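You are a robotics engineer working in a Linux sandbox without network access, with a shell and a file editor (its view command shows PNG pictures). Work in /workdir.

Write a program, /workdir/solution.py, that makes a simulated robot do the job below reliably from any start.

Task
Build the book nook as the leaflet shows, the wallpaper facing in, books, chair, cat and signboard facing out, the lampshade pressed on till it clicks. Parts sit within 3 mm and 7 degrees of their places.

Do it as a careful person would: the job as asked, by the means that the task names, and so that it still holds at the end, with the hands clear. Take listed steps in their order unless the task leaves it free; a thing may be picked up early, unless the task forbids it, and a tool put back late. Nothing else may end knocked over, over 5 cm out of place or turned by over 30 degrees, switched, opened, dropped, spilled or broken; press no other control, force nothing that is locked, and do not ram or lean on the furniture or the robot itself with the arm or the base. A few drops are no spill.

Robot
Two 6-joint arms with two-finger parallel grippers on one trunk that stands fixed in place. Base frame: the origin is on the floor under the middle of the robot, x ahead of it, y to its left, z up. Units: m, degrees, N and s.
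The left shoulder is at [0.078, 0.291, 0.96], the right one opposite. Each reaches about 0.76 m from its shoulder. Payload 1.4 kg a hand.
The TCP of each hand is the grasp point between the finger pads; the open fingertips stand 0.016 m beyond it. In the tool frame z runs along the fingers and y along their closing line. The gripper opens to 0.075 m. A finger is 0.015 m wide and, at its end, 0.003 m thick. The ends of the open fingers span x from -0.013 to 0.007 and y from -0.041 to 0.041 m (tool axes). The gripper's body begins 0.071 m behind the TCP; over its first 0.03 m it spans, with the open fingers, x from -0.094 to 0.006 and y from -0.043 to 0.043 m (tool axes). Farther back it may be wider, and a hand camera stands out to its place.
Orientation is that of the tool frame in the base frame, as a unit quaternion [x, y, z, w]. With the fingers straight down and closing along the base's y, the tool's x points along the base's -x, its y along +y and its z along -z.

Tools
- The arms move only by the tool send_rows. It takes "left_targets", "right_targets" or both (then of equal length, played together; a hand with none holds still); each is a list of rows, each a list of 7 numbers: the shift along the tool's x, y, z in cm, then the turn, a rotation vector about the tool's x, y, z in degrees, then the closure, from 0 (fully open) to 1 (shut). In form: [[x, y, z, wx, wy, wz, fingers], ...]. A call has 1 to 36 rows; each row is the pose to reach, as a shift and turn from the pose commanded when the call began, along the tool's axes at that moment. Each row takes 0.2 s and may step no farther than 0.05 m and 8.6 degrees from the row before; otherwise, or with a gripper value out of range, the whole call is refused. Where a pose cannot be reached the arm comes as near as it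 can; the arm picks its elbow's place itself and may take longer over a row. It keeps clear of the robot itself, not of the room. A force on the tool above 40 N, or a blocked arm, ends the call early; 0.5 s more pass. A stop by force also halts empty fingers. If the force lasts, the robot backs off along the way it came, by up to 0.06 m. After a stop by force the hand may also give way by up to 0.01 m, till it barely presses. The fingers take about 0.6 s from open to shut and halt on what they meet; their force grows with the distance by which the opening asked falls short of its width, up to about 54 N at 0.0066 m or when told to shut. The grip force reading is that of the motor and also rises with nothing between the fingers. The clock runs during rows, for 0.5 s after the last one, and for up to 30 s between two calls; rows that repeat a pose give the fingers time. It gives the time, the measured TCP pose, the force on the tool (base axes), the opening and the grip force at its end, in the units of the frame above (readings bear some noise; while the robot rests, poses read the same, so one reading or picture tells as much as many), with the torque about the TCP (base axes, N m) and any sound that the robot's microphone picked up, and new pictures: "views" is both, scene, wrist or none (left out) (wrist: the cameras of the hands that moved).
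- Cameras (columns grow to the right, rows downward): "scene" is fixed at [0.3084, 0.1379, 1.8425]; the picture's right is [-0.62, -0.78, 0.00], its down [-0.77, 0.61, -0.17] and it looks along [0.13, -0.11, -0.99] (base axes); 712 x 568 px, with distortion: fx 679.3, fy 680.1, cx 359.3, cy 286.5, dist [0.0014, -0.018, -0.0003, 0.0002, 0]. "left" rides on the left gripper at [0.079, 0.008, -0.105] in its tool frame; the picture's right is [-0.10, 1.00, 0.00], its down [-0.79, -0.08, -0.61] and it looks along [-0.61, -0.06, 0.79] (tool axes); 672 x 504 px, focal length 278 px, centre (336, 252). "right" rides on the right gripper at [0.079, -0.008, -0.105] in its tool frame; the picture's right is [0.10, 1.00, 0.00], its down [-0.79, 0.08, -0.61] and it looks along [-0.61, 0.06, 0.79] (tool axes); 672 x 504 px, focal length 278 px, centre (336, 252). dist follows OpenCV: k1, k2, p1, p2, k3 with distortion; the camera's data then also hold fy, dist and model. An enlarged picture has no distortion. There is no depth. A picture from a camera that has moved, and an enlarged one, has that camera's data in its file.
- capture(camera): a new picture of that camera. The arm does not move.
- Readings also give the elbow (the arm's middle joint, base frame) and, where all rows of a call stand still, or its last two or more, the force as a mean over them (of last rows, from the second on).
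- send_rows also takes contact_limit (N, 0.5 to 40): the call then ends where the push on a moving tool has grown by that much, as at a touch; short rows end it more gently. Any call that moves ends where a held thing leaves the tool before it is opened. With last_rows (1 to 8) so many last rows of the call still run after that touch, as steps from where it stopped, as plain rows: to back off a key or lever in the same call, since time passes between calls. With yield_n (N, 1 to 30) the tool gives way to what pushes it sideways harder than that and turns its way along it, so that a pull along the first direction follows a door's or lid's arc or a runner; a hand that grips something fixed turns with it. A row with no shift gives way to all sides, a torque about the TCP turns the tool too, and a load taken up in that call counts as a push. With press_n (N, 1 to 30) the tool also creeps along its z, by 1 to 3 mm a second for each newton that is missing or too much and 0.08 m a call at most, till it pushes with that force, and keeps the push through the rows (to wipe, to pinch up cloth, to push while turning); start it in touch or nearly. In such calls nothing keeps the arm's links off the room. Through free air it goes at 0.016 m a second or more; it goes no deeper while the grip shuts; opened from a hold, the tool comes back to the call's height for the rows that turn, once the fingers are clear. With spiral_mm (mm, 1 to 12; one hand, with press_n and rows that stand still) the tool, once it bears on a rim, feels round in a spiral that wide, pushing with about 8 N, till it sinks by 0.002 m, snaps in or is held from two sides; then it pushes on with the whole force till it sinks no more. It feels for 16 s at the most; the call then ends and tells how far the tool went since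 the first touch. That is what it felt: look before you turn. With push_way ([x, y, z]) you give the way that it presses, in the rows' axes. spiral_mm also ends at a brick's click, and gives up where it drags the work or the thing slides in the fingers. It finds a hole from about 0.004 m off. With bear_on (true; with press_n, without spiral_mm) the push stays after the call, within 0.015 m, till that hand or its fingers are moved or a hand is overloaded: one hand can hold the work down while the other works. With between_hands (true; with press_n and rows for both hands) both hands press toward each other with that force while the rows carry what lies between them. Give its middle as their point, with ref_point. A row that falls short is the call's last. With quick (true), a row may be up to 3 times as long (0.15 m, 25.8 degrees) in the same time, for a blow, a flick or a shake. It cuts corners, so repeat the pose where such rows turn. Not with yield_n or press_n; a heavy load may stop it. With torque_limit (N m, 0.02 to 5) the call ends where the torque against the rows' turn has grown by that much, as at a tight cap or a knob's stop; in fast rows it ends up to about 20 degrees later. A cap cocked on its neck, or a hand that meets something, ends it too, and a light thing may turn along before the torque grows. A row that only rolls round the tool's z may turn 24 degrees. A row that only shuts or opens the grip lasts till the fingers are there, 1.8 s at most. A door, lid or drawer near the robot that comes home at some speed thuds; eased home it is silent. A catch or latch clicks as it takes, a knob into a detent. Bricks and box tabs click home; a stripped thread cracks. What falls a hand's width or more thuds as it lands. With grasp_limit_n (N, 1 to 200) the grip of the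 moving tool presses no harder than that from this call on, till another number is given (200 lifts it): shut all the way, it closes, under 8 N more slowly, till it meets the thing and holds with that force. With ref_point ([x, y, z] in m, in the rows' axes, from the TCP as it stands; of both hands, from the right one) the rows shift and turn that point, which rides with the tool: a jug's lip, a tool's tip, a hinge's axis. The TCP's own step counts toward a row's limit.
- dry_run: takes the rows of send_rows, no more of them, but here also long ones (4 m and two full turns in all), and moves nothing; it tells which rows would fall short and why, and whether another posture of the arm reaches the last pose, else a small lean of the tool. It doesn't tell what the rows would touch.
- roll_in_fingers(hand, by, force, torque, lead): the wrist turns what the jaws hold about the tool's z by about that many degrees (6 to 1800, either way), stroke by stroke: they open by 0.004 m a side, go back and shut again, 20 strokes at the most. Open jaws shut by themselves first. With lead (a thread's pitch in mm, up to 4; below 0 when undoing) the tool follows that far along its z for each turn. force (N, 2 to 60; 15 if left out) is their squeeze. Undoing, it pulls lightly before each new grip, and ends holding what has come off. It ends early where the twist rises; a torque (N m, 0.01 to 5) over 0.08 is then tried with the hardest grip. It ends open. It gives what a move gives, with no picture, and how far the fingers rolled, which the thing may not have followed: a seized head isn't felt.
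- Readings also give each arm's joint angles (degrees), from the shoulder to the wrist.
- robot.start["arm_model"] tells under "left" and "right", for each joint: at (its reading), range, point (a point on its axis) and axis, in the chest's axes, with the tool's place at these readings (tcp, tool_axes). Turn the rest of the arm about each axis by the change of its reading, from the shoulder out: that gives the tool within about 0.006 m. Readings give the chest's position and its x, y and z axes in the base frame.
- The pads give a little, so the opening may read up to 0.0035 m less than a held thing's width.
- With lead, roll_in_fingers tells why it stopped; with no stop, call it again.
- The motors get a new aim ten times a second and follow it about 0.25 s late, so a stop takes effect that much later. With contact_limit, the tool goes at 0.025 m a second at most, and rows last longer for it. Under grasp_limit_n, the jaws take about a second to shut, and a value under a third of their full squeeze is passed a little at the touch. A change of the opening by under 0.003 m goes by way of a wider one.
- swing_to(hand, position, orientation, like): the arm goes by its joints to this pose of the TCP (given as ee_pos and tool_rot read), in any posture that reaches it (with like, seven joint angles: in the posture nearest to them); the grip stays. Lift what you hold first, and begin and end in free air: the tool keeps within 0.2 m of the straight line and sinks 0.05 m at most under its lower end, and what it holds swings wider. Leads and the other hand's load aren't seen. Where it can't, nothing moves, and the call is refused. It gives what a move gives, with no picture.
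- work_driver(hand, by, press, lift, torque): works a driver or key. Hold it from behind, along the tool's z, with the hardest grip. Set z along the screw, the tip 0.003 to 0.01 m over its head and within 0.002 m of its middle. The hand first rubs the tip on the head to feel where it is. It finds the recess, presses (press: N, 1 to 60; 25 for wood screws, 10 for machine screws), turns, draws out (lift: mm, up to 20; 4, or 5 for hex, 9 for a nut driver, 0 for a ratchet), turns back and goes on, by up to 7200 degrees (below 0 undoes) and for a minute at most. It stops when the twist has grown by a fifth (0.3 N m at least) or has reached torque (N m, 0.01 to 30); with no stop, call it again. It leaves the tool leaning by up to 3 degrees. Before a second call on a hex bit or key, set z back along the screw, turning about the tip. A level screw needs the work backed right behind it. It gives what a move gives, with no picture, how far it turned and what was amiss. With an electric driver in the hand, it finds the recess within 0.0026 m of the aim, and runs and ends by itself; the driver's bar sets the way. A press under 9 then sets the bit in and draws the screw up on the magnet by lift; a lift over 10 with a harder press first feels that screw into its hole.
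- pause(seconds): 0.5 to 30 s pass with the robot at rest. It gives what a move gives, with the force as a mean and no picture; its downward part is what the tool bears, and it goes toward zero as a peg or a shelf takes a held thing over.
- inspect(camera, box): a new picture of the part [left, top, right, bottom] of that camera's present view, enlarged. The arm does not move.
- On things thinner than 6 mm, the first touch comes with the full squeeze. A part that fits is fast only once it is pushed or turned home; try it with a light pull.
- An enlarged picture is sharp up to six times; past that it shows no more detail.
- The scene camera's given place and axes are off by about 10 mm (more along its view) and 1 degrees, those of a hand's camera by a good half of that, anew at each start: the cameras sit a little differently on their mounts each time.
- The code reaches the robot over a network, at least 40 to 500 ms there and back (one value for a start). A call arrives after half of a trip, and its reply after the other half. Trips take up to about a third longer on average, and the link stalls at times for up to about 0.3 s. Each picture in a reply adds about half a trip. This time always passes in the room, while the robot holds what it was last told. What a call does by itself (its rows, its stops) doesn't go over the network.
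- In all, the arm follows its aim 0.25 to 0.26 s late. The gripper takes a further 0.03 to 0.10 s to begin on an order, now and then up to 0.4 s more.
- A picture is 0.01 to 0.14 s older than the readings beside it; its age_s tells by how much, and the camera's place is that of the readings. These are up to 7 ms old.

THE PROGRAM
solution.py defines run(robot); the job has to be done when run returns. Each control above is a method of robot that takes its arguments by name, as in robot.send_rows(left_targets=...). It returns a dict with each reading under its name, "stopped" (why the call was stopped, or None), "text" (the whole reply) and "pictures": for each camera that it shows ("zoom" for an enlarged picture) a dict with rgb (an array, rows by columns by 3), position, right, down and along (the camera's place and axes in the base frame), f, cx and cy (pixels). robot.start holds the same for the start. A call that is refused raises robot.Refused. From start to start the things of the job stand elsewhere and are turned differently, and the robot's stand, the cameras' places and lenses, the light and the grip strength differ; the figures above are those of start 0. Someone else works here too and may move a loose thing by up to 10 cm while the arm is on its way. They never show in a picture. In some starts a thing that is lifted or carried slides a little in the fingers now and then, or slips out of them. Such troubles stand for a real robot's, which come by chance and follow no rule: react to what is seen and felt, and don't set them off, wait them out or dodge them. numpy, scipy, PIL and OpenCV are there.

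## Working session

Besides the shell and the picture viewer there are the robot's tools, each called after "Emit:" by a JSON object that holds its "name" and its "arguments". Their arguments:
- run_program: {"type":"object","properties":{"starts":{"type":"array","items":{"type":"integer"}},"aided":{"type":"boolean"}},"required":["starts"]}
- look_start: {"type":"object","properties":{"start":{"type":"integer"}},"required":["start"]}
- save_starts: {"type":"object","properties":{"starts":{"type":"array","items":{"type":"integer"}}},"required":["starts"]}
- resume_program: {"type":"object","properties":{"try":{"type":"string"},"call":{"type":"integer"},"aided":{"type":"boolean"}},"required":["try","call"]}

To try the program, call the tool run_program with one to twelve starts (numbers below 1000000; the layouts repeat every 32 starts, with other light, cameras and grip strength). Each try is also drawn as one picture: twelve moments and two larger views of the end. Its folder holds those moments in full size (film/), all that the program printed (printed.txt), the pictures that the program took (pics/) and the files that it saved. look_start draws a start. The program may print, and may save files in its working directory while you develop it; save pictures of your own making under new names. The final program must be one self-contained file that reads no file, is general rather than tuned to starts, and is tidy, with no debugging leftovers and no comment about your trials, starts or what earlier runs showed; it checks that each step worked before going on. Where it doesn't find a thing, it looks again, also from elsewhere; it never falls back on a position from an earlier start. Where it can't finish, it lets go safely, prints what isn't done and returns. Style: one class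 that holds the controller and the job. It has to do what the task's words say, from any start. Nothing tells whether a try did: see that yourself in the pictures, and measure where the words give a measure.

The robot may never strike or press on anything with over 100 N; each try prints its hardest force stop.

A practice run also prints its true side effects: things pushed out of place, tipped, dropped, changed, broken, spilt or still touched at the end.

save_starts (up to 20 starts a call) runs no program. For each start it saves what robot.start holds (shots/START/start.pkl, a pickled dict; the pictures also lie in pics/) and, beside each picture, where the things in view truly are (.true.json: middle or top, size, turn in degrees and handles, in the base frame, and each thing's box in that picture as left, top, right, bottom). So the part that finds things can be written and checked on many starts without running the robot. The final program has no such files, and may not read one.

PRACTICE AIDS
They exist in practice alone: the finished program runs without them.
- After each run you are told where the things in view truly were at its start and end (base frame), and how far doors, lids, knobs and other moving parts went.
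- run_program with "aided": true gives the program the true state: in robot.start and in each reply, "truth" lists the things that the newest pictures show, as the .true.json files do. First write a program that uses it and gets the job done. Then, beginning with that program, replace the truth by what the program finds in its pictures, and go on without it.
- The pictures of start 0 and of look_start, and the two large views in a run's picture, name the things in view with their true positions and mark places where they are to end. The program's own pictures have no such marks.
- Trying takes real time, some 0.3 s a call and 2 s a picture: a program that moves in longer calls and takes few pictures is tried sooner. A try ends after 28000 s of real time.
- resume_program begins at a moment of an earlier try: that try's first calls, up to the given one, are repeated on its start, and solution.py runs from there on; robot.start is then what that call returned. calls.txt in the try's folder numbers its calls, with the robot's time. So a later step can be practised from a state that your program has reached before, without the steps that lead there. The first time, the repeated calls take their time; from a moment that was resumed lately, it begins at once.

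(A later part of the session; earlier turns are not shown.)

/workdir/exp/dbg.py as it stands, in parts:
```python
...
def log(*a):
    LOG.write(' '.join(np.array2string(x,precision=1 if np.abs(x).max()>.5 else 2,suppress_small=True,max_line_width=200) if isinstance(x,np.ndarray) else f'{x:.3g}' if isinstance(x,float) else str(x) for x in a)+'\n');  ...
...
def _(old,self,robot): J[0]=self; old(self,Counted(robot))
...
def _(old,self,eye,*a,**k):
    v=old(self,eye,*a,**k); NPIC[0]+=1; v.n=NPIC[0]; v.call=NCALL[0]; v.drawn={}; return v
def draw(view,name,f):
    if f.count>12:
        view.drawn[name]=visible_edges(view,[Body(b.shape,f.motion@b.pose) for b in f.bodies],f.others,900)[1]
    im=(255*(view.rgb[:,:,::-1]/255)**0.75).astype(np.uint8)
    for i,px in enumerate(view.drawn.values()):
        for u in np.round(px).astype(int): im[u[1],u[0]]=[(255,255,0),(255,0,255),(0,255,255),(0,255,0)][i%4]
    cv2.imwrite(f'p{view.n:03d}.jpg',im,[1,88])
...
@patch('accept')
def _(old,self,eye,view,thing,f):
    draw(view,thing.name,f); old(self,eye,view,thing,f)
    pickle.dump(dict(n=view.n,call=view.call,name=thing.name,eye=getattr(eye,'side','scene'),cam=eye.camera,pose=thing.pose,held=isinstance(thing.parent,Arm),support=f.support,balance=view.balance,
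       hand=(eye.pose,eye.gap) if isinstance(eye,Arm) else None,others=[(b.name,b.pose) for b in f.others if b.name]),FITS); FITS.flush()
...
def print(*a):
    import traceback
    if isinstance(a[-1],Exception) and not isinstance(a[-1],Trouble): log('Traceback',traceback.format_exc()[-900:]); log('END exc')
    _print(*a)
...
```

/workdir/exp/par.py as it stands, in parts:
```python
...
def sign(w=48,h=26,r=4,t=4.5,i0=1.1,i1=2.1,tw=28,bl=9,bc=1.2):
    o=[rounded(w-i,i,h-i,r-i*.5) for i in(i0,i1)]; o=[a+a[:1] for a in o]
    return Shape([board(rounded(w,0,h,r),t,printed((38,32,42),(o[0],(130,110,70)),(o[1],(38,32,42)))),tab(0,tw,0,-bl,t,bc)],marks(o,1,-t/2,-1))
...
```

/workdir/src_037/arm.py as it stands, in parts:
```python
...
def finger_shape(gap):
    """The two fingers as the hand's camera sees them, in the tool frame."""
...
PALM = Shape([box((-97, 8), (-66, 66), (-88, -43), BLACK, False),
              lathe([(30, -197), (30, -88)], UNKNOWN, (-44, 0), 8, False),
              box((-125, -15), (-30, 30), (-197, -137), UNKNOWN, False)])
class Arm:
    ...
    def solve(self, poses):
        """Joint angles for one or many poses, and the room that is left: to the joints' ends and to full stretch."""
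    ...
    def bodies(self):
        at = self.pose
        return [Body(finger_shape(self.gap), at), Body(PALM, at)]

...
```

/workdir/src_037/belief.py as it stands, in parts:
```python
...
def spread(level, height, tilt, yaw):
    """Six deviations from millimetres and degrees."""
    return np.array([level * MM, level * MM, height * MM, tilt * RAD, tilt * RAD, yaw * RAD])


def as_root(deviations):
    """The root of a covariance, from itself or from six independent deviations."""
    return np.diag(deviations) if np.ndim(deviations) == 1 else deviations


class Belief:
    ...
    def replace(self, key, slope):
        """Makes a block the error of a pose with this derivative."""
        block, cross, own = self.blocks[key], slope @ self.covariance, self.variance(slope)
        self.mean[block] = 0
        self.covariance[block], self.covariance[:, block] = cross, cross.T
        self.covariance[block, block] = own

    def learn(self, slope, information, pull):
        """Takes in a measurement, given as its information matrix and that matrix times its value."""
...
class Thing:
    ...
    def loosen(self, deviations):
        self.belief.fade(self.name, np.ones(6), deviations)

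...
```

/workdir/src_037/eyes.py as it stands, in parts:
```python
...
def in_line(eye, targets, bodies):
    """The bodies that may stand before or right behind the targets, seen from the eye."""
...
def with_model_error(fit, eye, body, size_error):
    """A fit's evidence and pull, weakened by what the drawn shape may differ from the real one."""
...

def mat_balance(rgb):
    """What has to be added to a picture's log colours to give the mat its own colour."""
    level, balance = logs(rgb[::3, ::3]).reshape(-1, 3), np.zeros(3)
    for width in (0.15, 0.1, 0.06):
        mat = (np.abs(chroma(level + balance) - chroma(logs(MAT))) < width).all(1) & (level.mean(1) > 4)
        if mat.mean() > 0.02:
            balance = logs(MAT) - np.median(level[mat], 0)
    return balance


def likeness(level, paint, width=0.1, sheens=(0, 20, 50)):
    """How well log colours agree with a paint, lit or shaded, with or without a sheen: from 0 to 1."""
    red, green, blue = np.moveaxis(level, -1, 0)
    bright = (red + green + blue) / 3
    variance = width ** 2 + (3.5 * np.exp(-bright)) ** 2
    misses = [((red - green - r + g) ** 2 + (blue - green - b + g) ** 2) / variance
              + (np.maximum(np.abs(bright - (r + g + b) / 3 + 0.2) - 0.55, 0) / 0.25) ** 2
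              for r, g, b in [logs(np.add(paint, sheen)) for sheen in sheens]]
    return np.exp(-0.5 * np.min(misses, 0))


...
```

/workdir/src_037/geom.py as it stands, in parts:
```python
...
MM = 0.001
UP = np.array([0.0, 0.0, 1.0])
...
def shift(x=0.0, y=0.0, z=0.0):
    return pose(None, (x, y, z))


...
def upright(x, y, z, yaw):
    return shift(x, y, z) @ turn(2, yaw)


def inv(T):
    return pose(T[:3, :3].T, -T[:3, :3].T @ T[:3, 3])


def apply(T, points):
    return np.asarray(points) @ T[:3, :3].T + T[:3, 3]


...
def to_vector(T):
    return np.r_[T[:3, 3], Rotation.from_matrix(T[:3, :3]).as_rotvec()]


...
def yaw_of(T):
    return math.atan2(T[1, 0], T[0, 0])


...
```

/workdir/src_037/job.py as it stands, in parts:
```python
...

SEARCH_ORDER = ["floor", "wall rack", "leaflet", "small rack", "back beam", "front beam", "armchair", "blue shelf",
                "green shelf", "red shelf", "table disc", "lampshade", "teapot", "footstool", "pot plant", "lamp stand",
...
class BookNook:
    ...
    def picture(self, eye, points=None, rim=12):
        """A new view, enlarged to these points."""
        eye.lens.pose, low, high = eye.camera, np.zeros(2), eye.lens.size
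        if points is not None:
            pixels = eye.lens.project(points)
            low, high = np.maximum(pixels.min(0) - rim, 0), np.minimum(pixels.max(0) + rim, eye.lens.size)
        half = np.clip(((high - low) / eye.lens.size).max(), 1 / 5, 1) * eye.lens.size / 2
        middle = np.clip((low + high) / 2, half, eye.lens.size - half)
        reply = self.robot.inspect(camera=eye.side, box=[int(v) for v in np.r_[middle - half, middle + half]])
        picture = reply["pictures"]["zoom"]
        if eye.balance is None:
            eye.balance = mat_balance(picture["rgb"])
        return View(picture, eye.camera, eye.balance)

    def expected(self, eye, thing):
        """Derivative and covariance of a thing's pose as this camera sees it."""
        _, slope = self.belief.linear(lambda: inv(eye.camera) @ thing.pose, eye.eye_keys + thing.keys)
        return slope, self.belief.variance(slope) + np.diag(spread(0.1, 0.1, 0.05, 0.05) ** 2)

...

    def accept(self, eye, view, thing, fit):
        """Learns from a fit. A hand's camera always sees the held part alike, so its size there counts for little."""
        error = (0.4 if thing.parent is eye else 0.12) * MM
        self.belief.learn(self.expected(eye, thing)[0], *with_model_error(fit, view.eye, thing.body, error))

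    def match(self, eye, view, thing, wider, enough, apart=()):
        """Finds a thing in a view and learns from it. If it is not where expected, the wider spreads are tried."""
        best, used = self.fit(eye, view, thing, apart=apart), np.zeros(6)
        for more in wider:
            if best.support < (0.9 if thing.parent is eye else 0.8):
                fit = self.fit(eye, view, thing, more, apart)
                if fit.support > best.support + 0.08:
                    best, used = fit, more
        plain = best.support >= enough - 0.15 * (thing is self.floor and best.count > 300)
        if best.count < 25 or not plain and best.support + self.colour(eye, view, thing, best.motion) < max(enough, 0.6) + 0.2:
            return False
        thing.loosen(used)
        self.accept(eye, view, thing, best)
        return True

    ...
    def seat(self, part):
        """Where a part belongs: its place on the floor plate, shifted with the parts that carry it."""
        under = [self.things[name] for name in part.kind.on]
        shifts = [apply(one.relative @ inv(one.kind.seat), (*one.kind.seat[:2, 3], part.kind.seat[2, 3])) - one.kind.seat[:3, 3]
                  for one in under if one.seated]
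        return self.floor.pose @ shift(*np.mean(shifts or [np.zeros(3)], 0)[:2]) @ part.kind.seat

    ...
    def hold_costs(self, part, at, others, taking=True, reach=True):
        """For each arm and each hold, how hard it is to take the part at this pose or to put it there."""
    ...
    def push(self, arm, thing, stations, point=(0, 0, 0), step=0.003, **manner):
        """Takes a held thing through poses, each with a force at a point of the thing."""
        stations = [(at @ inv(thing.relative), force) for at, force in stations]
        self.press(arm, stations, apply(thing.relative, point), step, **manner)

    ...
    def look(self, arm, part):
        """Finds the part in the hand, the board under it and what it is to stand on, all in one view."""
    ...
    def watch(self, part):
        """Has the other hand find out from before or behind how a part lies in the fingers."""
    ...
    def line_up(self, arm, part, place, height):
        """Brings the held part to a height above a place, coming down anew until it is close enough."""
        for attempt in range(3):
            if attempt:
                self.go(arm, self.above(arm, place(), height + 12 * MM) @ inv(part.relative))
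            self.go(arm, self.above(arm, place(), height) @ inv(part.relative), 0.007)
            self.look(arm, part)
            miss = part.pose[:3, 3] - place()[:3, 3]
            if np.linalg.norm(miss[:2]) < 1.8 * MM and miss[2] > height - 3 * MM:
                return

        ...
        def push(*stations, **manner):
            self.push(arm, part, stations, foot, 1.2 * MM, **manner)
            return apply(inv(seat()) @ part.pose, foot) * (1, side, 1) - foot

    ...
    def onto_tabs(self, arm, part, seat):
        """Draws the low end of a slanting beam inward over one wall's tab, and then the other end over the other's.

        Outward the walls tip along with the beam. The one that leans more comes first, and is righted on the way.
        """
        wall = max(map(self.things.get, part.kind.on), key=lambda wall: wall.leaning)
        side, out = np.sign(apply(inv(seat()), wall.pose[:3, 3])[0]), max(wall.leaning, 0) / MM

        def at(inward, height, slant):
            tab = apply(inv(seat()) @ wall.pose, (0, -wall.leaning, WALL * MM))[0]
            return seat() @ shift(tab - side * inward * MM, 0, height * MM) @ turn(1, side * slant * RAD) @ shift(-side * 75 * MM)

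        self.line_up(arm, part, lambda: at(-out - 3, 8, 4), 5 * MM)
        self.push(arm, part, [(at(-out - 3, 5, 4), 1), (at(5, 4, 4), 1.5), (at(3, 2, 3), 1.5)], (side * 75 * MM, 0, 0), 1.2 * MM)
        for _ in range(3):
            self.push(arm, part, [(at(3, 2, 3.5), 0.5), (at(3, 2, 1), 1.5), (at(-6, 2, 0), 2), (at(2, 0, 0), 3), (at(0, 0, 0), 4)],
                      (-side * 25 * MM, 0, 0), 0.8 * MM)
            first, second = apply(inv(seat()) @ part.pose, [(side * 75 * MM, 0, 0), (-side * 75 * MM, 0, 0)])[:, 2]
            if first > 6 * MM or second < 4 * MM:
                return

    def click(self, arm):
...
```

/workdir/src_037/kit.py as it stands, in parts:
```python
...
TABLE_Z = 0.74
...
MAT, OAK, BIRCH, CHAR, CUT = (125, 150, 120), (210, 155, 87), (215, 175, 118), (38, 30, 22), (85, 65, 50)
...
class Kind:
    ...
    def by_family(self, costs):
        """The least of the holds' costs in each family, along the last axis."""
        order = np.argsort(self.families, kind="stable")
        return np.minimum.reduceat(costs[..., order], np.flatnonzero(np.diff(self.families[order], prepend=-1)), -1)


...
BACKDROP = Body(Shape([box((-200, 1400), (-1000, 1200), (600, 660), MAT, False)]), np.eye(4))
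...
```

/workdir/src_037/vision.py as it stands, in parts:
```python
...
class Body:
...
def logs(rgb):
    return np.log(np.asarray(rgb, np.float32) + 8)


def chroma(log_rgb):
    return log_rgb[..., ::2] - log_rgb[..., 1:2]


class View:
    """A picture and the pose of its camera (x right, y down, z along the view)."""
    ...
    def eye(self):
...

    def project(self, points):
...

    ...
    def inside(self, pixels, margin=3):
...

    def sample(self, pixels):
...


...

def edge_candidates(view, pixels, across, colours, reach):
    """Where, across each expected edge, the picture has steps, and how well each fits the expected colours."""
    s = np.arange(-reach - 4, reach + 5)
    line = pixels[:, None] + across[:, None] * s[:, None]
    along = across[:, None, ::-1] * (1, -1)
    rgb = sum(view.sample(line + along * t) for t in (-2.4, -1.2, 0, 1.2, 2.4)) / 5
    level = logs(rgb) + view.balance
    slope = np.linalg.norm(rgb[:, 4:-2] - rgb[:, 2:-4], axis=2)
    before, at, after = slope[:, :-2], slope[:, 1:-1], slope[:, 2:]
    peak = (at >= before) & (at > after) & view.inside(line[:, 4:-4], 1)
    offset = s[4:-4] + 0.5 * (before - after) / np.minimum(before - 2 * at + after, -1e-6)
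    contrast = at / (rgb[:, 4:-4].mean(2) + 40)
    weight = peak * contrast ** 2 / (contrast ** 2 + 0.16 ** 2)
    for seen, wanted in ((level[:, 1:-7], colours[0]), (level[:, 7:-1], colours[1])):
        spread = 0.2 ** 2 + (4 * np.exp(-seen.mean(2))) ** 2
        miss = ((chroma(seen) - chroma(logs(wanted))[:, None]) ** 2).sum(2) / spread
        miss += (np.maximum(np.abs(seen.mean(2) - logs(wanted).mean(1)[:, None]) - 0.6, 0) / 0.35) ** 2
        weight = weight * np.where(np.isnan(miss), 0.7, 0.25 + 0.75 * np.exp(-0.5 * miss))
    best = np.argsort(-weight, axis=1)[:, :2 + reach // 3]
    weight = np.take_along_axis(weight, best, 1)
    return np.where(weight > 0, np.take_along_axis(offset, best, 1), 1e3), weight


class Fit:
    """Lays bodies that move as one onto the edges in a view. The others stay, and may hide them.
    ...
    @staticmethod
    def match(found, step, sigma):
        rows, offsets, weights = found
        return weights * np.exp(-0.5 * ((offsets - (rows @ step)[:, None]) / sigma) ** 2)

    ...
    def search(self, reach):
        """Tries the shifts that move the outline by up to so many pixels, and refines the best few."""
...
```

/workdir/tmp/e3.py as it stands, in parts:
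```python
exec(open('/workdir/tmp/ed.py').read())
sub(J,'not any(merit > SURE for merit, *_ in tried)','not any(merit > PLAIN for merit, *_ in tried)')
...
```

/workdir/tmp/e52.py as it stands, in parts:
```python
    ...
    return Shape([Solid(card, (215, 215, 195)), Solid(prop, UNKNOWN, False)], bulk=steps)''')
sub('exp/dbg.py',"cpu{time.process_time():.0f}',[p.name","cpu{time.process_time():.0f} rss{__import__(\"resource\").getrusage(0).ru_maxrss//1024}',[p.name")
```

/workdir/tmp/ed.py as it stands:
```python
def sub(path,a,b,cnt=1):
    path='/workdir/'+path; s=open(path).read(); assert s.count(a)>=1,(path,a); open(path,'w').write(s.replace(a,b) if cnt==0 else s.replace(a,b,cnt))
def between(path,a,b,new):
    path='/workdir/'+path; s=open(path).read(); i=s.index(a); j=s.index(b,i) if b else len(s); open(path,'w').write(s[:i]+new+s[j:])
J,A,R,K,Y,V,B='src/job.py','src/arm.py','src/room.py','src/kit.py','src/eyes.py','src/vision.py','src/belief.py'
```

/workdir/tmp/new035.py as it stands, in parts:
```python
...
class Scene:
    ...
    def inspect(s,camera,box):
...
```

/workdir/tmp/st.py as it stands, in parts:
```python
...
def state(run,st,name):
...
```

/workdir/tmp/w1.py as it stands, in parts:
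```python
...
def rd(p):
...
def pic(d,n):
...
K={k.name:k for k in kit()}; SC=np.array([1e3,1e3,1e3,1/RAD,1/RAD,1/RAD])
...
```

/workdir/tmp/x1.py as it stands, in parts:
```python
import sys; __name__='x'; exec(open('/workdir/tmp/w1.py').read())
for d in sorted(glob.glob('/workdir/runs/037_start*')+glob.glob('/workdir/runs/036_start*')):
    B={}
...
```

```bash
cd /workdir && cat src/room.py
```

```text
# ---------------------------------------------------------------- free room and ways through it

MARGINS = np.array([1.5, 3, 5, 8, 12, 19, 30]) * MM
CELL, MAP_CORNER, MAP_SIZE = 1.5 * MM, np.array([-0.25, -0.78]), (800, 1100)


def grid(*ranges, pitch=8.0):
    """Points on the outside of a box, given in mm."""
    ticks = [np.linspace(a, b, int(math.ceil((b - a) / pitch)) + 1) for a, b in ranges]
    points = np.stack(np.meshgrid(*ticks), -1).reshape(-1, 3)
    return points[((points == points.min(0)) | (points == points.max(0))).any(1)] * MM


@functools.lru_cache(64)
def finger_cloud(gap):
    slices = []
    for z in np.r_[16:-10:-4, -12:-52:-7]:
        back, thick = np.interp(-z, (-16, 0, 40, 50), (-6, -18, -60, -95)), np.interp(-z, (-16, 10, 50), (3, 7.5, 24))
        slices.append(grid((back, 7), (gap / MM / 2, gap / MM / 2 + thick), (z, z), pitch=5 if z > -10 else 9))
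    return np.concatenate([part * (1, side, 1) for part in slices for side in (-1, 1)])


@functools.lru_cache(64)
def palm_cloud(gap):
    wide, around = gap / MM / 2 + 28, np.arange(40) * math.pi / 20
    wrist = [np.c_[r * np.cos(around) - 44, r * np.sin(around), np.full(40, z)] * MM
             for r, z in ((30, -110), (45, -137), (80, -140), (70, -195))]
    return np.concatenate([grid((-97, 7), (-wide, wide), (-50, -50), pitch=9), grid((-97, 7), (-48, 48), (-88, -62), pitch=13),
                           grid((7, 67), (-10, 10), (-122, -108), pitch=14),
                           grid((67, 95), (-22, 22), (-122, -99), pitch=10), *wrist])


class Room:
    """Maps of how high the things reach, each grown by one of the margins."""

    def __init__(self, bodies, ground=0.0):
        pieces = [apply(body.pose, solid.points) for body in bodies for solid in body.shape.bulk]
        pieces = [(points[:, 2].max(), cv2.convexHull(np.int32(np.round((points[:, 1::-1] - MAP_CORNER[::-1]) / CELL * 8))))
                  for points in pieces if points[:, 2].max() > ground]
        self.maps = np.empty((len(MARGINS), *MAP_SIZE), np.int16)
        for heights, margin in zip(self.maps, MARGINS):
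            heights[:] = round((ground + margin) * 1e4)
            for top, outline in sorted(pieces, key=lambda piece: piece[0]):
                cv2.fillConvexPoly(heights, outline, round((top + margin) * 1e4), shift=3)
                cv2.polylines(heights, [outline], True, round((top + margin) * 1e4), round(2 * margin / CELL), shift=3)

    def lift(self, poses, cloud, levels):
        """By how much each pose must rise for these points, carried by it, to keep the margin of this number."""
        result, levels = np.zeros(len(poses)), np.broadcast_to(levels, len(poses)).astype(np.int32)
        for first in range(0, len(poses), 60):
            some = slice(first, first + 60)
            rows = np.float32(poses[some, :3].transpose(1, 0, 2))
            x, y, z = rows.reshape(-1, 4).dot(np.float32(np.c_[cloud, np.ones(len(cloud))].T)).reshape(3, -1, len(cloud))
            i, j = (np.clip((v - corner) / CELL + 0.5, 0, size - 1).astype(np.int32)
                    for v, corner, size in zip((x, y), MAP_CORNER.tolist(), MAP_SIZE))
            tops = self.maps.ravel()[(levels[some, None] * MAP_SIZE[0] + i) * MAP_SIZE[1] + j]
            result[some] = (tops * np.float32(1e-4) - z).max(1)
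        return result

    def clearance(self, poses, cloud):
        """For each pose, the widest margin by which these points keep clear."""
        kept = np.zeros(len(poses), int)
        for step in (4, 2, 1):
            kept += step * (self.lift(poses, cloud, kept + step - 1) < 0)
        return np.r_[0, MARGINS][kept]

    def in_sight(self, eyes, points, short=8 * MM):
        """Whether the lines from the eyes are free up to a little short of the points."""
        eyes, points = np.broadcast_arrays(eyes, points)
        lines = np.zeros((len(eyes), 4, 4))
        lines[:, :3, 3] = points + short * unit(eyes - points)
        lines[:, :3, 0] = eyes - lines[:, :3, 3]
        return self.lift(lines, np.outer(np.linspace(0, 1, 50) ** 2, (1, 0, 0)), 0) < 0


def poses_of(states):
    """Tool poses from rows of x, y, z, heading and lean."""
    x, y, z, heading, lean = np.moveaxis(np.asarray(states, float), -1, 0)
    ch, sh, cl, sl, none = np.cos(heading), np.sin(heading), np.cos(lean), np.sin(lean), 0 * x
    rows = [(-ch * cl, -sh, ch * sl, x), (-sh * cl, ch, sh * sl, y), (-sl, none, -cl, z), (none, none, none, none + 1)]
    return np.stack([np.stack(row, -1) for row in rows], -2)


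def state_of(T, arm):
    """The reverse, with the heading counted the way that this arm's wrist can turn."""
    azimuth = math.atan2(*(T[1::-1, 3] - arm.base[1::-1]))
    return np.r_[T[:3, 3], azimuth + wrap(math.atan2(-T[0, 1], T[1, 1]) - azimuth), math.atan2(-T[2, 0], -T[2, 2])]


LEVEL_SCALE = np.array([1, 1, 0, 0.12, 0.2])


def arch(along, heights):
    """The lowest bow that stays above these heights."""
    points = np.r_[np.c_[along, heights], [(along[0], -1), (along[-1], -1)]]
    top = np.sort([k for k in ConvexHull(points).vertices if k < len(along)])
    return np.interp(along, along[top], heights[top])


def find_way(arm, room, cloud, start, goal):
    """States of the tool, one for each row, on a way that keeps well clear of all things; None if there is none."""
    ends, random = np.array([start, goal]), np.random.default_rng(0)
    own = room.clearance(poses_of(ends), cloud)
    own[own == 0] = -3 * MM
    _, own_joints, own_stretch = arm.solve(poses_of(ends))

    def length(a, b):
        return np.linalg.norm((b - a) * LEVEL_SCALE, axis=-1)

    def reachable(states):
        _, joints, stretch = arm.solve(poses_of(states))
        return (joints > min(3 * RAD, own_joints.min() - 0.5 * RAD)) & (stretch > min(4 * MM, own_stretch.min() - MM))

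    def needed(states, margin):
        wanted = np.minimum(margin, (own + 0.7 * length(states[:, None], ends)).min(1))
        levels = np.searchsorted(MARGINS, wanted + 1e-6) - 1
        return (states[:, 2] + room.lift(poses_of(states), cloud, np.maximum(levels, 0))) * (levels >= 0)

    def course(a, b, margin):
        states = np.linspace(a, b, int(length(a, b) / (0.5 * margin)) + 2)
        out = np.array([a, b])[:, :2] - arm.base[:2]
        radius, azimuth = (np.linspace(*pair, len(states)) for pair in (np.hypot(*out.T), np.arctan2(*out.T[::-1])))
        states[:, :2] = arm.base[:2] + radius[:, None] * np.c_[np.cos(azimuth), np.sin(azimuth)]
        along = np.cumsum(np.r_[0, length(states[:-1], states[1:]) + 1e-6])
        states[:, 2] = arch(along, np.maximum(states[:, 2], ndimage.maximum_filter1d(needed(states, margin), 3)))
        return states if reachable(states).all() else None

    steps = [(far * math.cos(end[3] + a), far * math.sin(end[3] + a), 0, 0, 0) + end for end in ends
             for a in np.arange(8) * math.pi / 4 for far in (0.05, 0.11, 0.18)]
    between = start + random.random((150, 1)) * (goal - start)
    between[:, :2] += (arm.base[:2] - between[:, :2]) * random.uniform(-0.3, 0.55, (150, 1))
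    between += random.normal(size=(150, 5)) * (0.04, 0.04, 0, 0.3, 0.25)
    for margin in MARGINS[:1:-1]:
        legs = [course(start, goal, margin)]
        if legs[0] is None:
            nodes = np.r_[steps, between]
            nodes[:, 2] = np.maximum(nodes[:, 2], needed(nodes, margin))
            nodes = nodes[reachable(nodes)]
            nodes = nodes[np.argsort(length(start, nodes) + length(nodes, goal))]
            legs = join(nodes, ends, functools.partial(course, margin=margin), length)
        if legs:
            return paced(np.concatenate([[start], *legs, [goal]]), room, cloud)
    return None


def join(nodes, ends, course, length):
    """Legs from one end to the other by way of one node, or else of two."""
    firsts, lasts = [], []
    for node in nodes:
        first, last = course(ends[0], node), course(node, ends[1])
        if first is not None and last is not None:
            return [first, last]
        firsts += [] if first is None else [first]
        lasts += [] if last is None else [last]
    pairs = sorted(itertools.product(firsts, lasts),
                   key=lambda pair: sum(length(*leg) for leg in itertools.pairwise((ends[0], pair[0][-1], pair[1][0], ends[1]))))
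    for first, last in pairs[:250]:
        middle = course(first[-1], last[0])
        if middle is not None:
            return [first, middle, last]
    return None


def paced(states, room, cloud):
    """One state for each row: slow at the ends, at sharp corners and where there is little room."""
    steps = np.diff(states, axis=0) * (1, 1, 1, 0.27, 0.27)
    keep = np.linalg.norm(steps, axis=1) > 1e-5
    states, steps = states[np.r_[True, keep]], steps[keep]
    along = np.cumsum(np.r_[0, np.linalg.norm(steps, axis=1)])
    straight = np.r_[-1, (unit(steps[1:]) * unit(steps[:-1])).sum(1), -1][:len(along)]

    def at(places):
        return np.stack([np.interp(places, along, column) for column in states.T], -1)

    places, rows = np.r_[along, np.arange(0, along[-1], 8 * MM)], [0.0]
    limits = 5 * MM + room.clearance(poses_of(at(places)), cloud)
    limits[:len(along)] *= np.maximum(straight, 5 * MM / limits[:len(along)])
    while rows[-1] < along[-1]:
        rows.append(rows[-1] + np.sqrt(limits ** 2 + 8 * MM * np.abs(places - rows[-1])).min())
    return at(np.array(rows[1:] or [1.0]) * along[-1] / max(rows[-1], 1e-9))


def ramp(value, least, plenty):
    """A cost that is 0 where there is plenty, 2 at the least that will do and endless below."""
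    return np.where(value < least, np.inf, 2 * (np.maximum(plenty - value, 0) / (plenty - least)) ** 2)


def reach_costs(arm, places, holds, path=LIFT):
    """How hard it is for an arm to take a thing at these places, and with these holds, through the poses of a path."""
    costs = []
    for step in path:
        q, joints, stretch = arm.solve(places @ step @ holds)
        costs.append(ramp(joints, 4 * RAD, 14 * RAD) + ramp(stretch, 3 * MM, 30 * MM)
                     + 0.3 * np.abs(q[..., 4]) + 0.15 * np.abs(q[..., 5]))
    return np.max(costs, 0)


def room_costs(arm, tools, gaps, others, *gripped):
    """How hard it is to have the hand at these poses, and by how much the fingers keep clear of the other bodies."""
    room, whole = Room(others), Room(others + list(gripped), TABLE_Z)
    fingers, palm = np.zeros(len(tools)), np.zeros(len(tools))
    for gap in np.unique(gaps):
        fingers[gaps == gap] = room.clearance(shift(z=4 * MM) @ tools[gaps == gap], finger_cloud(gap))
        palm[gaps == gap] = whole.clearance(tools[gaps == gap], palm_cloud(gap))
    seen = room.in_sight((tools @ arm.mount)[:, :3, 3], tools[:, :3, 3])
    return 2 * ramp(fingers, 1.4 * MM, 9 * MM) + 1.5 * ramp(palm, 2.9 * MM, 14 * MM) + 2.0 * ~seen, fingers


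def drag_costs(ways):
    """How hard it is to draw a rack these ways by a wall in it, which gives way to a pull along its length."""
    x, y, *_, angle = ways.T
    along = np.maximum(np.abs(x), np.abs(x * np.cos(angle) + y * np.sin(angle)))
    return ramp(-along / np.linalg.norm([x, y, 0.09 * angle + 1e-9], axis=0), -0.65, -0.3)


def cheapest(costs, *additions):
    """The number of the least cost, once these functions are added, which are called only while more than 1 may be gained."""
    costs, stages = np.array(costs, float), np.zeros(len(costs), int)
    while stages[k := np.argmin(costs)] < len(additions) and costs[k] < np.inf:
        costs[k] += additions[stages[k]](k) - 1
        stages[k] += 1
        if np.count_nonzero(stages > 1) > 40:
            costs[stages <= 1] = np.inf
    return k


def corners_at(poses, shape):
    return np.einsum("nij,kj->nki", poses[:, :3, :3], shape.corners) + poses[:, None, :3, 3]


def around(at, xs, ys, angles):
    """Poses that are shifted and turned from this one, by millimetres and degrees."""
    return np.array([shift(x * MM, y * MM) @ at @ turn(2, angle * RAD) for x in xs for y in ys for angle in angles])


def footprint(*bodies):
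    return cv2.convexHull(np.float32(np.concatenate([apply(body.pose, body.shape.corners)[:, :2] for body in bodies])))[:, 0]


def distance_between(one, two):
    """The widest gap along any side of two convex outlines; it is below 0 where they overlap."""
    gaps = []
    for a, b in ((one, two), (two, one)):
        normals = unit((np.roll(a, -1, 0) - a)[:, ::-1] * (1, -1))
        gaps.append(((b @ normals.T).min(0) - (a @ normals.T).max(0)).max())
    return max(gaps)
```

```bash
cd /workdir && cp -r src src_037b 2>/dev/null; python3 - <<'EOF'
exec(open('/workdir/tmp/ed.py').read())
between(Y,'def mat_balance(rgb):','def likeness','''def mat_balance(view):
    """What has to be added to a view's log colours to give the mat, the commonest colour on the table, its own."""
    pixels = view.project(np.stack(np.meshgrid(np.arange(0.3, 0.66, 0.01), np.arange(-0.3, 0.5, 0.01), TABLE_Z), -1))
    level = logs(view.sample(pixels))[view.inside(pixels)]
    level = level[(level.mean(1) > 4) & (np.abs(chroma(level) - chroma(logs(MAT))) < 0.4).all(1)]
    if len(level) < 30:
        return None
    alike = (np.abs(chroma(level) - chroma(level[::5, None])) < 0.05).all(2)
    return logs(MAT) - np.median(level[alike[np.argmax(alike.sum(1))]], 0)


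''')
sub(J,'''        picture = reply["pictures"]["zoom"]
        if eye.balance is None:
            eye.balance = mat_balance(picture["rgb"])
        return View(picture, eye.camera, eye.balance)
''','''        view = View(reply["pictures"]["zoom"], eye.camera)
        if eye.balance is None:
            eye.balance = mat_balance(view)
        if eye.balance is not None:
            view.balance = eye.balance
        return view
''')
EOF
cat > tmp/x2.py <<'EOF'
import sys; __name__='x'; exec(open('/workdir/tmp/w1.py').read())
for d in sorted(glob.glob('/workdir/runs/03[1-7]_start*')):
    B={}
    try:
        for f in rd(d+'/fits.pkl'):
            if f['eye'] not in B: B[f['eye']]=f
    except Exception: continue
    out=[]
    for e,f in B.items():
        v=View(pic(d,1 if e=='scene' else f['n']),f['cam']); b=mat_balance(v)
        out.append(f"{e[0]} {np.float64(b-f['balance']).round(2) if b is not None else None}")
    print(d[-11:],*out)
EOF
python3 tmp/x2.py
```

```text
Traceback (most recent call last):
  File "/workdir/tmp/x2.py", line 10, in <module>
    v=View(pic(d,1 if e=='scene' else f['n']),f['cam']); b=mat_balance(v)
                                                           ~~~~~~~~~~~^^^
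  File "/workdir/src/eyes.py", line 40, in mat_balance
    level = logs(view.sample(pixels))[view.inside(pixels)]
            ~~~~~~~~~~~~~~~~~~~~~~~~~^^^^^^^^^^^^^^^^^^^^^
IndexError: boolean index did not match indexed array along axis 2; size of axis is 3 but size of corresponding boolean axis is 1
```

```bash
cd /workdir && python3 - <<'EOF'
exec(open('/workdir/tmp/ed.py').read())
sub(Y,'''    pixels = view.project(np.stack(np.meshgrid(np.arange(0.3, 0.66, 0.01), np.arange(-0.3, 0.5, 0.01), TABLE_Z), -1))
''','''    pixels = view.project(np.dstack(np.meshgrid(np.arange(0.3, 0.66, 0.01), np.arange(-0.3, 0.5, 0.01), TABLE_Z)))
''')
EOF
python3 tmp/x2.py
```

```text
031_start65 s [-0.02 -0.01 -0.02] l [0.1  0.08 0.1 ] r [0.11 0.1  0.12]
031_start66 s [-0.05 -0.04 -0.05] l [0.1 0.1 0.1] r [0.11 0.1  0.12]
031_start69 s [-0.04 -0.03 -0.03] l [0.02 0.03 0.03] r [0.01 0.02 0.01]
031_start74 s [0.01 0.02 0.01] l [0.04 0.04 0.03] r [0.03 0.03 0.04]
032_start66 s [-0.04 -0.04 -0.05] l [0.09 0.09 0.1 ] r [0.11 0.1  0.12]
032_start69 s [-0.04 -0.03 -0.03] l [0.03 0.05 0.04] r [0.   0.02 0.01]
032_start74 s [0.01 0.02 0.01] l [0.03 0.04 0.03] r [0.03 0.03 0.03]
033_start66 s [-0.05 -0.04 -0.05] l [0.1  0.09 0.1 ] r [0.11 0.1  0.12]
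033_start67 s [-0.06 -0.06 -0.06] l [-0.09 -0.08 -0.08] r [-0.01 -0.01 -0.02]
033_start69 s [-0.04 -0.03 -0.03] l [ 0.  0. -0.] r [0.02 0.03 0.03]
034_start12 s [-0.06 -0.06 -0.06] l [-0.12 -0.12 -0.12] r [-0.   -0.01 -0.01]
034_start13 s [-0.06 -0.06 -0.07] l [-0.16 -0.17 -0.17] r [-0.01  0.   -0.  ]
034_start66 s [-0.05 -0.04 -0.05] l [0.09 0.09 0.1 ] r [0.11 0.1  0.11]
036_start14 s [0.01 0.01 0.01]
036_start15 s [-0.05 -0.04 -0.04] l [ 0.    0.01 -0.  ] r [0.03 0.03 0.03]
036_start16 s [-0.05 -0.04 -0.05] l [0.09 0.08 0.08] r [0.03 0.03 0.04]
036_start17 s [-0.02 -0.01 -0.01] l [0.05 0.05 0.05] r [0.06 0.07 0.06]
036_start18 s [-0.01 -0.01 -0.02] l [0.08 0.08 0.09] r [0.08 0.07 0.08]
036_start19 s [-0.12 -0.11 -0.12] l [0.01 0.   0.01] r [0.03 0.03 0.03]
036_start20 s [-0.09 -0.07 -0.08] l [-0. -0. -0.] r [0.02 0.01 0.02]
036_start21
037_start14 s [0.01 0.   0.01] l [0.04 0.04 0.04] r [0.06 0.06 0.06]
037_start15 s [-0.05 -0.04 -0.04] l [0.01 0.   0.  ] r [0.03 0.03 0.03]
037_start19 s [-0.12 -0.11 -0.12] l [0.01 0.01 0.01] r [0.03 0.03 0.03]
037_start20 s [-0.07 -0.06 -0.07] l [-0.   -0.01 -0.  ] r [0.02 0.02 0.01]
037_start21 s [-0.02 -0.01 -0.01]
037_start49 s [-0.04 -0.04 -0.04] l [0.04 0.03 0.04] r [0.07 0.06 0.07]
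037_start64 s [-0.04 -0.04 -0.04] l [0.05 0.05 0.05] r [0.05 0.06 0.06]
037_start68 s [-0.08 -0.07 -0.08] l [-0.04 -0.03 -0.03] r [-0.02 -0.02 -0.02]
037_start70 s [-0.1  -0.09 -0.09] l [0.01 0.02 0.01] r [0.03 0.03 0.04]
037_start71 s [-0.01  0.   -0.  ] l [0.06 0.06 0.07] r [0.04 0.04 0.05]
037_start72 s [-0.1  -0.09 -0.1 ] l [0.02 0.02 0.01] r [0.04 0.04 0.05]
037_start75 s [-0.03 -0.02 -0.03] l [-0.09  0.15  0.23] r [0.11 0.1  0.12]
```

```bash
cd /workdir && cat > tmp/x3.py <<'EOF'
import sys; __name__='x'; exec(open('/workdir/tmp/w1.py').read())
import inspect
src=inspect.getsource(edge_candidates)
def variant(a,b):
    g=dict(globals()); exec(src.replace(a,b),g); return g['edge_candidates']
old=edge_candidates
V=[old,variant('logs(wanted).mean(1)[:, None]) - 0.6','logs(wanted).mean(1)[:, None] + 0.2) - 0.8'),
   variant('logs(wanted).mean(1)[:, None]) - 0.6','logs(wanted).mean(1)[:, None] + 0.3) - 0.9')]
src=src.replace('logs(wanted).mean(1)[:, None]) - 0.6','logs(wanted).mean(1)[:, None] + 0.25) - 0.85')
V.append(variant('.mean(2) + 40)','.mean(2) + 25)'))
rng=np.random.default_rng(0); T=[];Fa=[]
for d in sorted(glob.glob('/workdir/runs/037_start*')):
    F=[f for f in rd(d+'/fits.pkl') if f['eye']!='scene' and f['support']<0.66 and f['name'] not in('floor','wall rack','small rack')]
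    for f in F[::max(1,len(F)//6)]:
        v=View(pic(d,f['n']),f['cam'],f['balance']); b=[Body(K[f['name']].shape,f['pose'])]
        others=in_line(v.eye,b,[Body(K[q].shape,T_) for q,T_ in f['others']]+[Body(finger_shape(f['hand'][1]),f['hand'][0]),Body(PALM,f['hand'][0])])+[BACKDROP]
        r=[];w=[]; a=rng.uniform(0,6.3); c=np.diag(spread(1,1,.3,.3)**2); c2=np.diag(spread(4,1,.3,3)**2)
        wrong=[Body(b[0].shape,shift(.028*math.cos(a),.028*math.sin(a))@f['pose'])]
        for edge_candidates in V:
            r.append(Fit(v,b,c,others).search(6).support); w.append(Fit(v,wrong,c2,others).search(40).support)
        T.append(r); Fa.append(w); print(d[-7:],f['n'],f['name'],f['held'],np.round(r,2),np.round(w,2))
print(np.mean(T,0),np.mean(Fa,0),np.percentile(Fa,90,axis=0))
EOF
python3 tmp/x3.py
```

```text
start14 38 teapot False [0.65 0.72 0.75 0.77] [0.1  0.11 0.11 0.12]
start14 60 red shelf True [0.61 0.71 0.75 0.78] [0.29 0.32 0.35 0.34]
start14 66 red shelf False [0.67 0.78 0.84 0.87] [0.26 0.17 0.17 0.2 ]
start14 84 pot plant True [0.63 0.75 0.79 0.79] [0.34 0.38 0.38 0.22]
start14 92 lamp stand True [0.63 0.7  0.73 0.76] [0.12 0.12 0.12 0.13]
start14 96 lampshade False [0.65 0.9  0.94 0.96] [0.08 0.14 0.15 0.13]
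start15 65 red shelf True [0.03 0.03 0.03 0.04] [0.12 0.12 0.14 0.23]
start15 72 red shelf False [0.17 0.19 0.19 0.24] [0.08 0.08 0.09 0.09]
start15 129 footstool False [0.01 0.01 0.01 0.02] [0.08 0.08 0.08 0.08]
start15 134 table leg True [0. 0. 0. 0.] [0. 0. 0. 0.]
start15 138 table leg False [0. 0. 0. 0.] [0. 0. 0. 0.]
start15 155 teapot False [0.01 0.01 0.01 0.02] [0.11 0.07 0.09 0.09]
start15 157 railing False [0. 0. 0. 0.] [0.05 0.05 0.06 0.13]
start15 179 window wall True [0.22 0.22 0.22 0.23] [0.12 0.13 0.13 0.13]
start15 336 front beam False [0.17 0.22 0.22 0.23] [0.2  0.28 0.31 0.28]
start19 51 armchair False [0.66 0.9  0.93 0.92] [0.03 0.03 0.03 0.03]
start19 73 red shelf False [0.76 0.9  0.92 0.94] [0.27 0.35 0.31 0.33]
start19 118 footstool False [0.63 0.75 0.81 0.8 ] [0.11 0.17 0.18 0.2 ]
start19 133 table leg False [0.63 0.78 0.79 0.82] [0.07 0.12 0.2  0.22]
start19 142 teapot False [0.66 0.76 0.77 0.77] [0.13 0.17 0.21 0.26]
start19 146 table disc False [0.68 0.93 0.96 0.96] [0.11 0.27 0.28 0.3 ]
start19 149 table disc False [0.67 0.92 0.94 0.94] [0.18 0.23 0.23 0.27]
start19 166 cat False [0.7  0.85 0.87 0.89] [0.14 0.34 0.36 0.36]
start20 113 red shelf False [0.61 0.85 0.94 0.94] [0.04 0.07 0.07 0.09]
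start20 125 pot plant True [0.6  0.71 0.75 0.76] [0.09 0.14 0.16 0.16]
start20 141 lamp stand False [0.65 0.74 0.75 0.79] [0.13 0.13 0.13 0.13]
start20 147 armchair True [0.6  0.64 0.67 0.67] [0.19 0.28 0.3  0.31]
start20 201 teapot False [0.61 0.87 0.89 0.89] [0.12 0.18 0.21 0.18]
start20 216 cat False [0.62 0.8  0.84 0.87] [0.31 0.33 0.34 0.34]
start20 239 picture wall True [0.58 0.8  0.83 0.87] [0.17 0.25 0.28 0.27]
start49 38 blue shelf False [0.65 0.75 0.76 0.79] [0.23 0.3  0.31 0.33]
start49 66 red shelf True [0.63 0.8  0.86 0.87] [0.23 0.3  0.3  0.33]
start49 73 green shelf True [0.6  0.79 0.86 0.86] [0.26 0.31 0.31 0.31]
start49 101 lampshade False [0.6  0.82 0.89 0.89] [0.12 0.16 0.16 0.17]
start49 105 lamp stand False [0.64 0.8  0.81 0.85] [0.13 0.17 0.16 0.19]
start49 140 table disc True [0.64 0.89 0.92 0.92] [0.12 0.12 0.14 0.16]
start49 154 railing True [0.65 0.82 0.84 0.85] [0.42 0.47 0.46 0.48]
start64 56 red shelf False [0.62 0.74 0.82 0.82] [0.34 0.39 0.39 0.4 ]
start64 66 red shelf True [0.61 0.79 0.86 0.86] [0.06 0.14 0.16 0.16]
start64 68 red shelf True [0.61 0.83 0.88 0.89] [0.31 0.32 0.32 0.34]
start64 90 pot plant True [0.64 0.76 0.82 0.81] [0.02 0.02 0.02 0.02]
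start64 99 lamp stand True [0.63 0.7  0.71 0.72] [0.12 0.07 0.07 0.08]
start64 133 table disc False [0.58 0.72 0.86 0.83] [0.07 0.08 0.08 0.08]
start68 44 teapot False [0.66 0.76 0.81 0.82] [0.12 0.13 0.12 0.14]
start68 67 green shelf True [0.6  0.69 0.7  0.73] [0.03 0.04 0.04 0.04]
start68 76 green shelf False [0.61 0.61 0.61 0.63] [0.21 0.21 0.21 0.22]
start68 85 pot plant True [0.62 0.74 0.79 0.79] [0.04 0.05 0.05 0.06]
start68 102 lamp stand False [0.64 0.79 0.81 0.84] [0.18 0.16 0.17 0.19]
start68 139 armchair False [0.63 0.82 0.87 0.88] [0.19 0.22 0.23 0.23]
start68 144 footstool True [0.38 0.46 0.46 0.47] [0.13 0.13 0.14 0.21]
start68 161 table leg False [0.61 0.79 0.82 0.85] [0. 0. 0. 0.]
start68 213 back beam False [0.64 0.73 0.79 0.8 ] [0.44 0.45 0.46 0.44]
start70 39 teapot False [0.67 0.72 0.73 0.75] [0.11 0.11 0.11 0.12]
start70 72 green shelf False [0.63 0.84 0.91 0.9 ] [0.08 0.08 0.09 0.1 ]
start70 123 footstool False [0.65 0.7  0.73 0.73] [0.04 0.06 0.08 0.1 ]
start70 129 footstool False [0.73 0.86 0.89 0.89] [0.11 0.1  0.1  0.14]
start70 135 table leg True [0.6  0.8  0.83 0.84] [0.34 0.36 0.34 0.37]
start70 148 teapot False [0.67 0.77 0.79 0.83] [0.01 0.01 0.01 0.02]
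start70 153 teapot True [0.63 0.71 0.75 0.75] [0.33 0.46 0.39 0.48]
start70 181 window wall True [0.63 0.77 0.8  0.84] [0.05 0.05 0.03 0.07]
start71 39 teapot False [0.67 0.78 0.8  0.81] [0.01 0.02 0.02 0.05]
start71 63 red shelf False [0.54 0.8  0.85 0.87] [0.1  0.1  0.1  0.13]
start71 88 lamp stand True [0.64 0.7  0.73 0.76] [0.16 0.16 0.16 0.17]
start71 130 table disc True [0.64 0.75 0.78 0.78] [0.23 0.29 0.24 0.24]
start71 154 cat True [0.66 0.9  0.92 0.92] [0.33 0.37 0.37 0.38]
start71 202 front beam True [0.7  0.85 0.86 0.88] [0.11 0.15 0.16 0.17]
start72 70 red shelf True [0.65 0.79 0.82 0.83] [0.24 0.27 0.26 0.28]
start72 101 lamp stand True [0.61 0.67 0.7  0.7 ] [0.05 0.05 0.06 0.06]
start72 107 lamp stand True [0.66 0.72 0.74 0.74] [0.03 0.05 0.05 0.06]
start72 137 table leg False [0.6  0.7  0.75 0.75] [0.15 0.03 0.08 0.06]
start72 168 teapot False [0.61 0.79 0.85 0.84] [0.02 0.13 0.14 0.17]
start72 188 railing False [0.61 0.86 0.94 0.91] [0.24 0.27 0.29 0.31]
start72 201 cat True [0.6  0.83 0.85 0.87] [0.32 0.35 0.33 0.35]
start75 75 red shelf True [0.66 0.74 0.75 0.76] [0.02 0.03 0.03 0.03]
start75 90 green shelf True [0.63 0.66 0.67 0.68] [0.25 0.28 0.28 0.3 ]
start75 147 table leg False [0.63 0.66 0.66 0.68] [0.14 0.16 0.15 0.12]
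start75 164 table disc True [0.64 0.74 0.78 0.78] [0.16 0.16 0.16 0.16]
start75 176 railing True [0.64 0.66 0.68 0.68] [0.2  0.2  0.22 0.21]
start75 200 window wall True [0.62 0.75 0.76 0.78] [0.05 0.05 0.05 0.05]
[0.57 0.69 0.72 0.73] [0.15 0.17 0.18 0.19] [0.31 0.35 0.34 0.35]
```

```bash
cd /workdir && diff -r src src_037 | head -60; cat tmp/sv.py; nproc
```

```text
diff -r src/eyes.py src_037/eyes.py
37,45c37,44
< def mat_balance(view):
<     """What has to be added to a view's log colours to give the mat, the commonest colour on the table, its own."""
<     pixels = view.project(np.dstack(np.meshgrid(np.arange(0.3, 0.66, 0.01), np.arange(-0.3, 0.5, 0.01), TABLE_Z)))
<     level = logs(view.sample(pixels))[view.inside(pixels)]
<     level = level[(level.mean(1) > 4) & (np.abs(chroma(level) - chroma(logs(MAT))) < 0.4).all(1)]
<     if len(level) < 30:
<         return None
<     alike = (np.abs(chroma(level) - chroma(level[::5, None])) < 0.05).all(2)
<     return logs(MAT) - np.median(level[alike[np.argmax(alike.sum(1))]], 0)
---
> def mat_balance(rgb):
>     """What has to be added to a picture's log colours to give the mat its own colour."""
>     level, balance = logs(rgb[::3, ::3]).reshape(-1, 3), np.zeros(3)
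>     for width in (0.15, 0.1, 0.06):
>         mat = (np.abs(chroma(level + balance) - chroma(logs(MAT))) < width).all(1) & (level.mean(1) > 4)
>         if mat.mean() > 0.02:
>             balance = logs(MAT) - np.median(level[mat], 0)
>     return balance
diff -r src/job.py src_037/job.py
156c156
<         view = View(reply["pictures"]["zoom"], eye.camera)
---
>         picture = reply["pictures"]["zoom"]
158,161c158,159
<             eye.balance = mat_balance(view)
<         if eye.balance is not None:
<             view.balance = eye.balance
<         return view
---
>             eye.balance = mat_balance(picture["rgb"])
>         return View(picture, eye.camera, eye.balance)
exec(open('/workdir/tmp/new.py').read())
Scene.Refused=KeyError
for n in map(int,sys.argv[1:]):
    r=Scene(n); job=BookNook(r); M=[]
    old=job.recognise
    def rec(eye,view,thing,at,trust=0.0,mistakes=None):
        x=old(eye,view,thing,at,trust,mistakes); M.append(f'{thing.name[:5]}{"*" if mistakes is not None else ""} {x[0]:.2f}') if x[0]<1.15 or mistakes is not None else 0; return x
    job.recognise=rec
    for a in job.arms: a.angles=a.solve(poses_of(a.rest))[0]
    t=time.time(); job.survey(); t=time.time()-t
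    L=pickle.load(open(f'/workdir/tmp/lay{n}.pkl','rb'))['poses'] if os.path.exists(f'/workdir/tmp/lay{n}.pkl') else {}
    bad=[]
    for name in SEARCH_ORDER:
        th=job.things[name]
        if not th.known: bad.append(name+' MISSING')
        elif name in L:
            c=[m for m in L if m.split()[-1]==name.split()[-1]=='beam' or m==name]
            d=min(math.dist(L[m][:2,3],th.pose[:2,3]) for m in c); y=abs(yaw_of(inv(L[name])@th.pose))/RAD
            if d>.012 or th.kind.symmetry==1 and y>10: bad.append(f'{name} {d*1e3:.0f}mm {y:.0f}deg')
    print(n,f'{t:.0f}s',r.calls,bad,M,flush=True)
2
```

```bash
cd /workdir && python3 - <<'EOF'
exec(open('/workdir/tmp/ed.py').read())
sub(V,'logs(wanted).mean(1)[:, None]) - 0.6, 0)','logs(wanted).mean(1)[:, None] + 0.3) - 0.9, 0)')
# slide test for held parts
between(J,'    def accept(self, eye, view, thing, fit):','    def match(','''    def accept(self, eye, view, thing, fit, slides=()):
        """Learns from a fit, after the likeliest of these slides in the fingers if the fit calls for one.

        A hand's camera always sees the held part alike, so its size there counts for little.
        """
        evidence, pull = with_model_error(fit, view.eye, thing.body, (0.4 if thing.parent is eye else 0.12) * MM)
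        covariance, options = self.expected(eye, thing)[1], [np.zeros(6), *slides]
        odds = [plausibility(covariance + as_root(more) @ as_root(more).T, evidence, pull) for more in options]
        thing.loosen(options[np.argmax(odds - 3.0 * np.sign(range(len(options))))])
        self.belief.learn(self.expected(eye, thing)[0], evidence, pull)

''')
sub(J,'        self.accept(eye, view, thing, best)\n','        self.accept(eye, view, thing, best, wider if thing.parent is eye and not thing.name.endswith("wall") else ())\n')
sub(Y,'def mat_balance(view):','''def plausibility(covariance, evidence, pull):
    """The log of how likely a measurement is for a pose with this uncertainty, but for a constant."""
    growth = np.eye(6) + evidence @ covariance
    return (pull @ covariance @ np.linalg.solve(growth, pull) - np.linalg.slogdet(growth)[1]) / 2


def mat_balance(view):''')
# beams
sub(J,'''        self.line_up(arm, part, lambda: at(-out - 3, 8, 4), 5 * MM)
        self.push(arm, part, [(at(-out - 3, 5, 4), 1), (at(5, 4, 4), 1.5), (at(3, 2, 3), 1.5)], (side * 75 * MM, 0, 0), 1.2 * MM)
''','''        self.line_up(arm, part, lambda: at(-out - 3, 8, 4), 5 * MM)
        inward, end = -side * seat()[:3, 0], (side * 75 * MM, 0, 0)
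        self.push(arm, part, [(at(-out - 3, 6, 4), 1)], end, 1.2 * MM)
        for pull in (0.6, 1.3, 2, 2.7):
            self.push(arm, part, [(at(4, 5, 4), pull * inward - 1.5 * UP)], end, 1.2 * MM, yielding=inward, onward=True)
            if inward @ (apply(part.pose, end) - apply(at(0, 0, 0), end)) > 2.5 * MM:
                break
        self.push(arm, part, [(at(3, 2, 3), 1.5)], end, 1.2 * MM, onward=True)
''')
sub(J,'''            self.look(arm, part)
            proud =''','''            if not self.look(arm, part) and not self.leaving:
                self.watch(part)
            proud =''')
sub('exp/dbg.py','''def _(old,self,eye,view,thing,f):
    draw(view,thing.name,f); old(self,eye,view,thing,f)''','''def _(old,self,eye,view,thing,f,*a):
    draw(view,thing.name,f); lo=thing.loosen; thing.loosen=lambda m:(np.any(m) and log('      SLID',thing.name),lo(m))
    old(self,eye,view,thing,f,*a); del thing.loosen''')
EOF
cat > tmp/t9.py <<'EOF'
exec(open('/workdir/tmp/st.py').read())
job=state('037',14,'last.pkl'); p=job.things['armchair']; print(p.parent.name, to_vector(inv(job.seat(p))@p.pose)*[1e3,1e3,1e3,57,57,57])
oth=job.bodies([p]); mid=apply(p.pose,(0,0,.017)); up=upright(*mid-(0,0,.017),yaw_of(p.pose))
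for SLACK in (.005,.004,.003,.002):
    for nm,at in (('tilted',p.pose),('up',up)):
        c=job.hold_costs(p,at,oth); put=p.kind.by_family(job.hold_costs(p,job.seat(p),oth,False))[:,p.kind.families]
        print(SLACK,nm,c.min().round(1),(c+put+np.where(p.kind.square,0,np.inf)).min().round(1),np.isfinite(c).sum())
EOF
python3 tmp/t9.py
```

```text
floor [ -1.15   2.79   3.22 -14.4    0.26   0.32]
0.005 tilted inf inf 0
0.005 up inf inf 0
0.004 tilted inf inf 0
0.004 up inf inf 0
0.003 tilted inf inf 0
0.003 up inf inf 0
0.002 tilted 6.9 10.8 2
0.002 up 4.7 6.5 4
```

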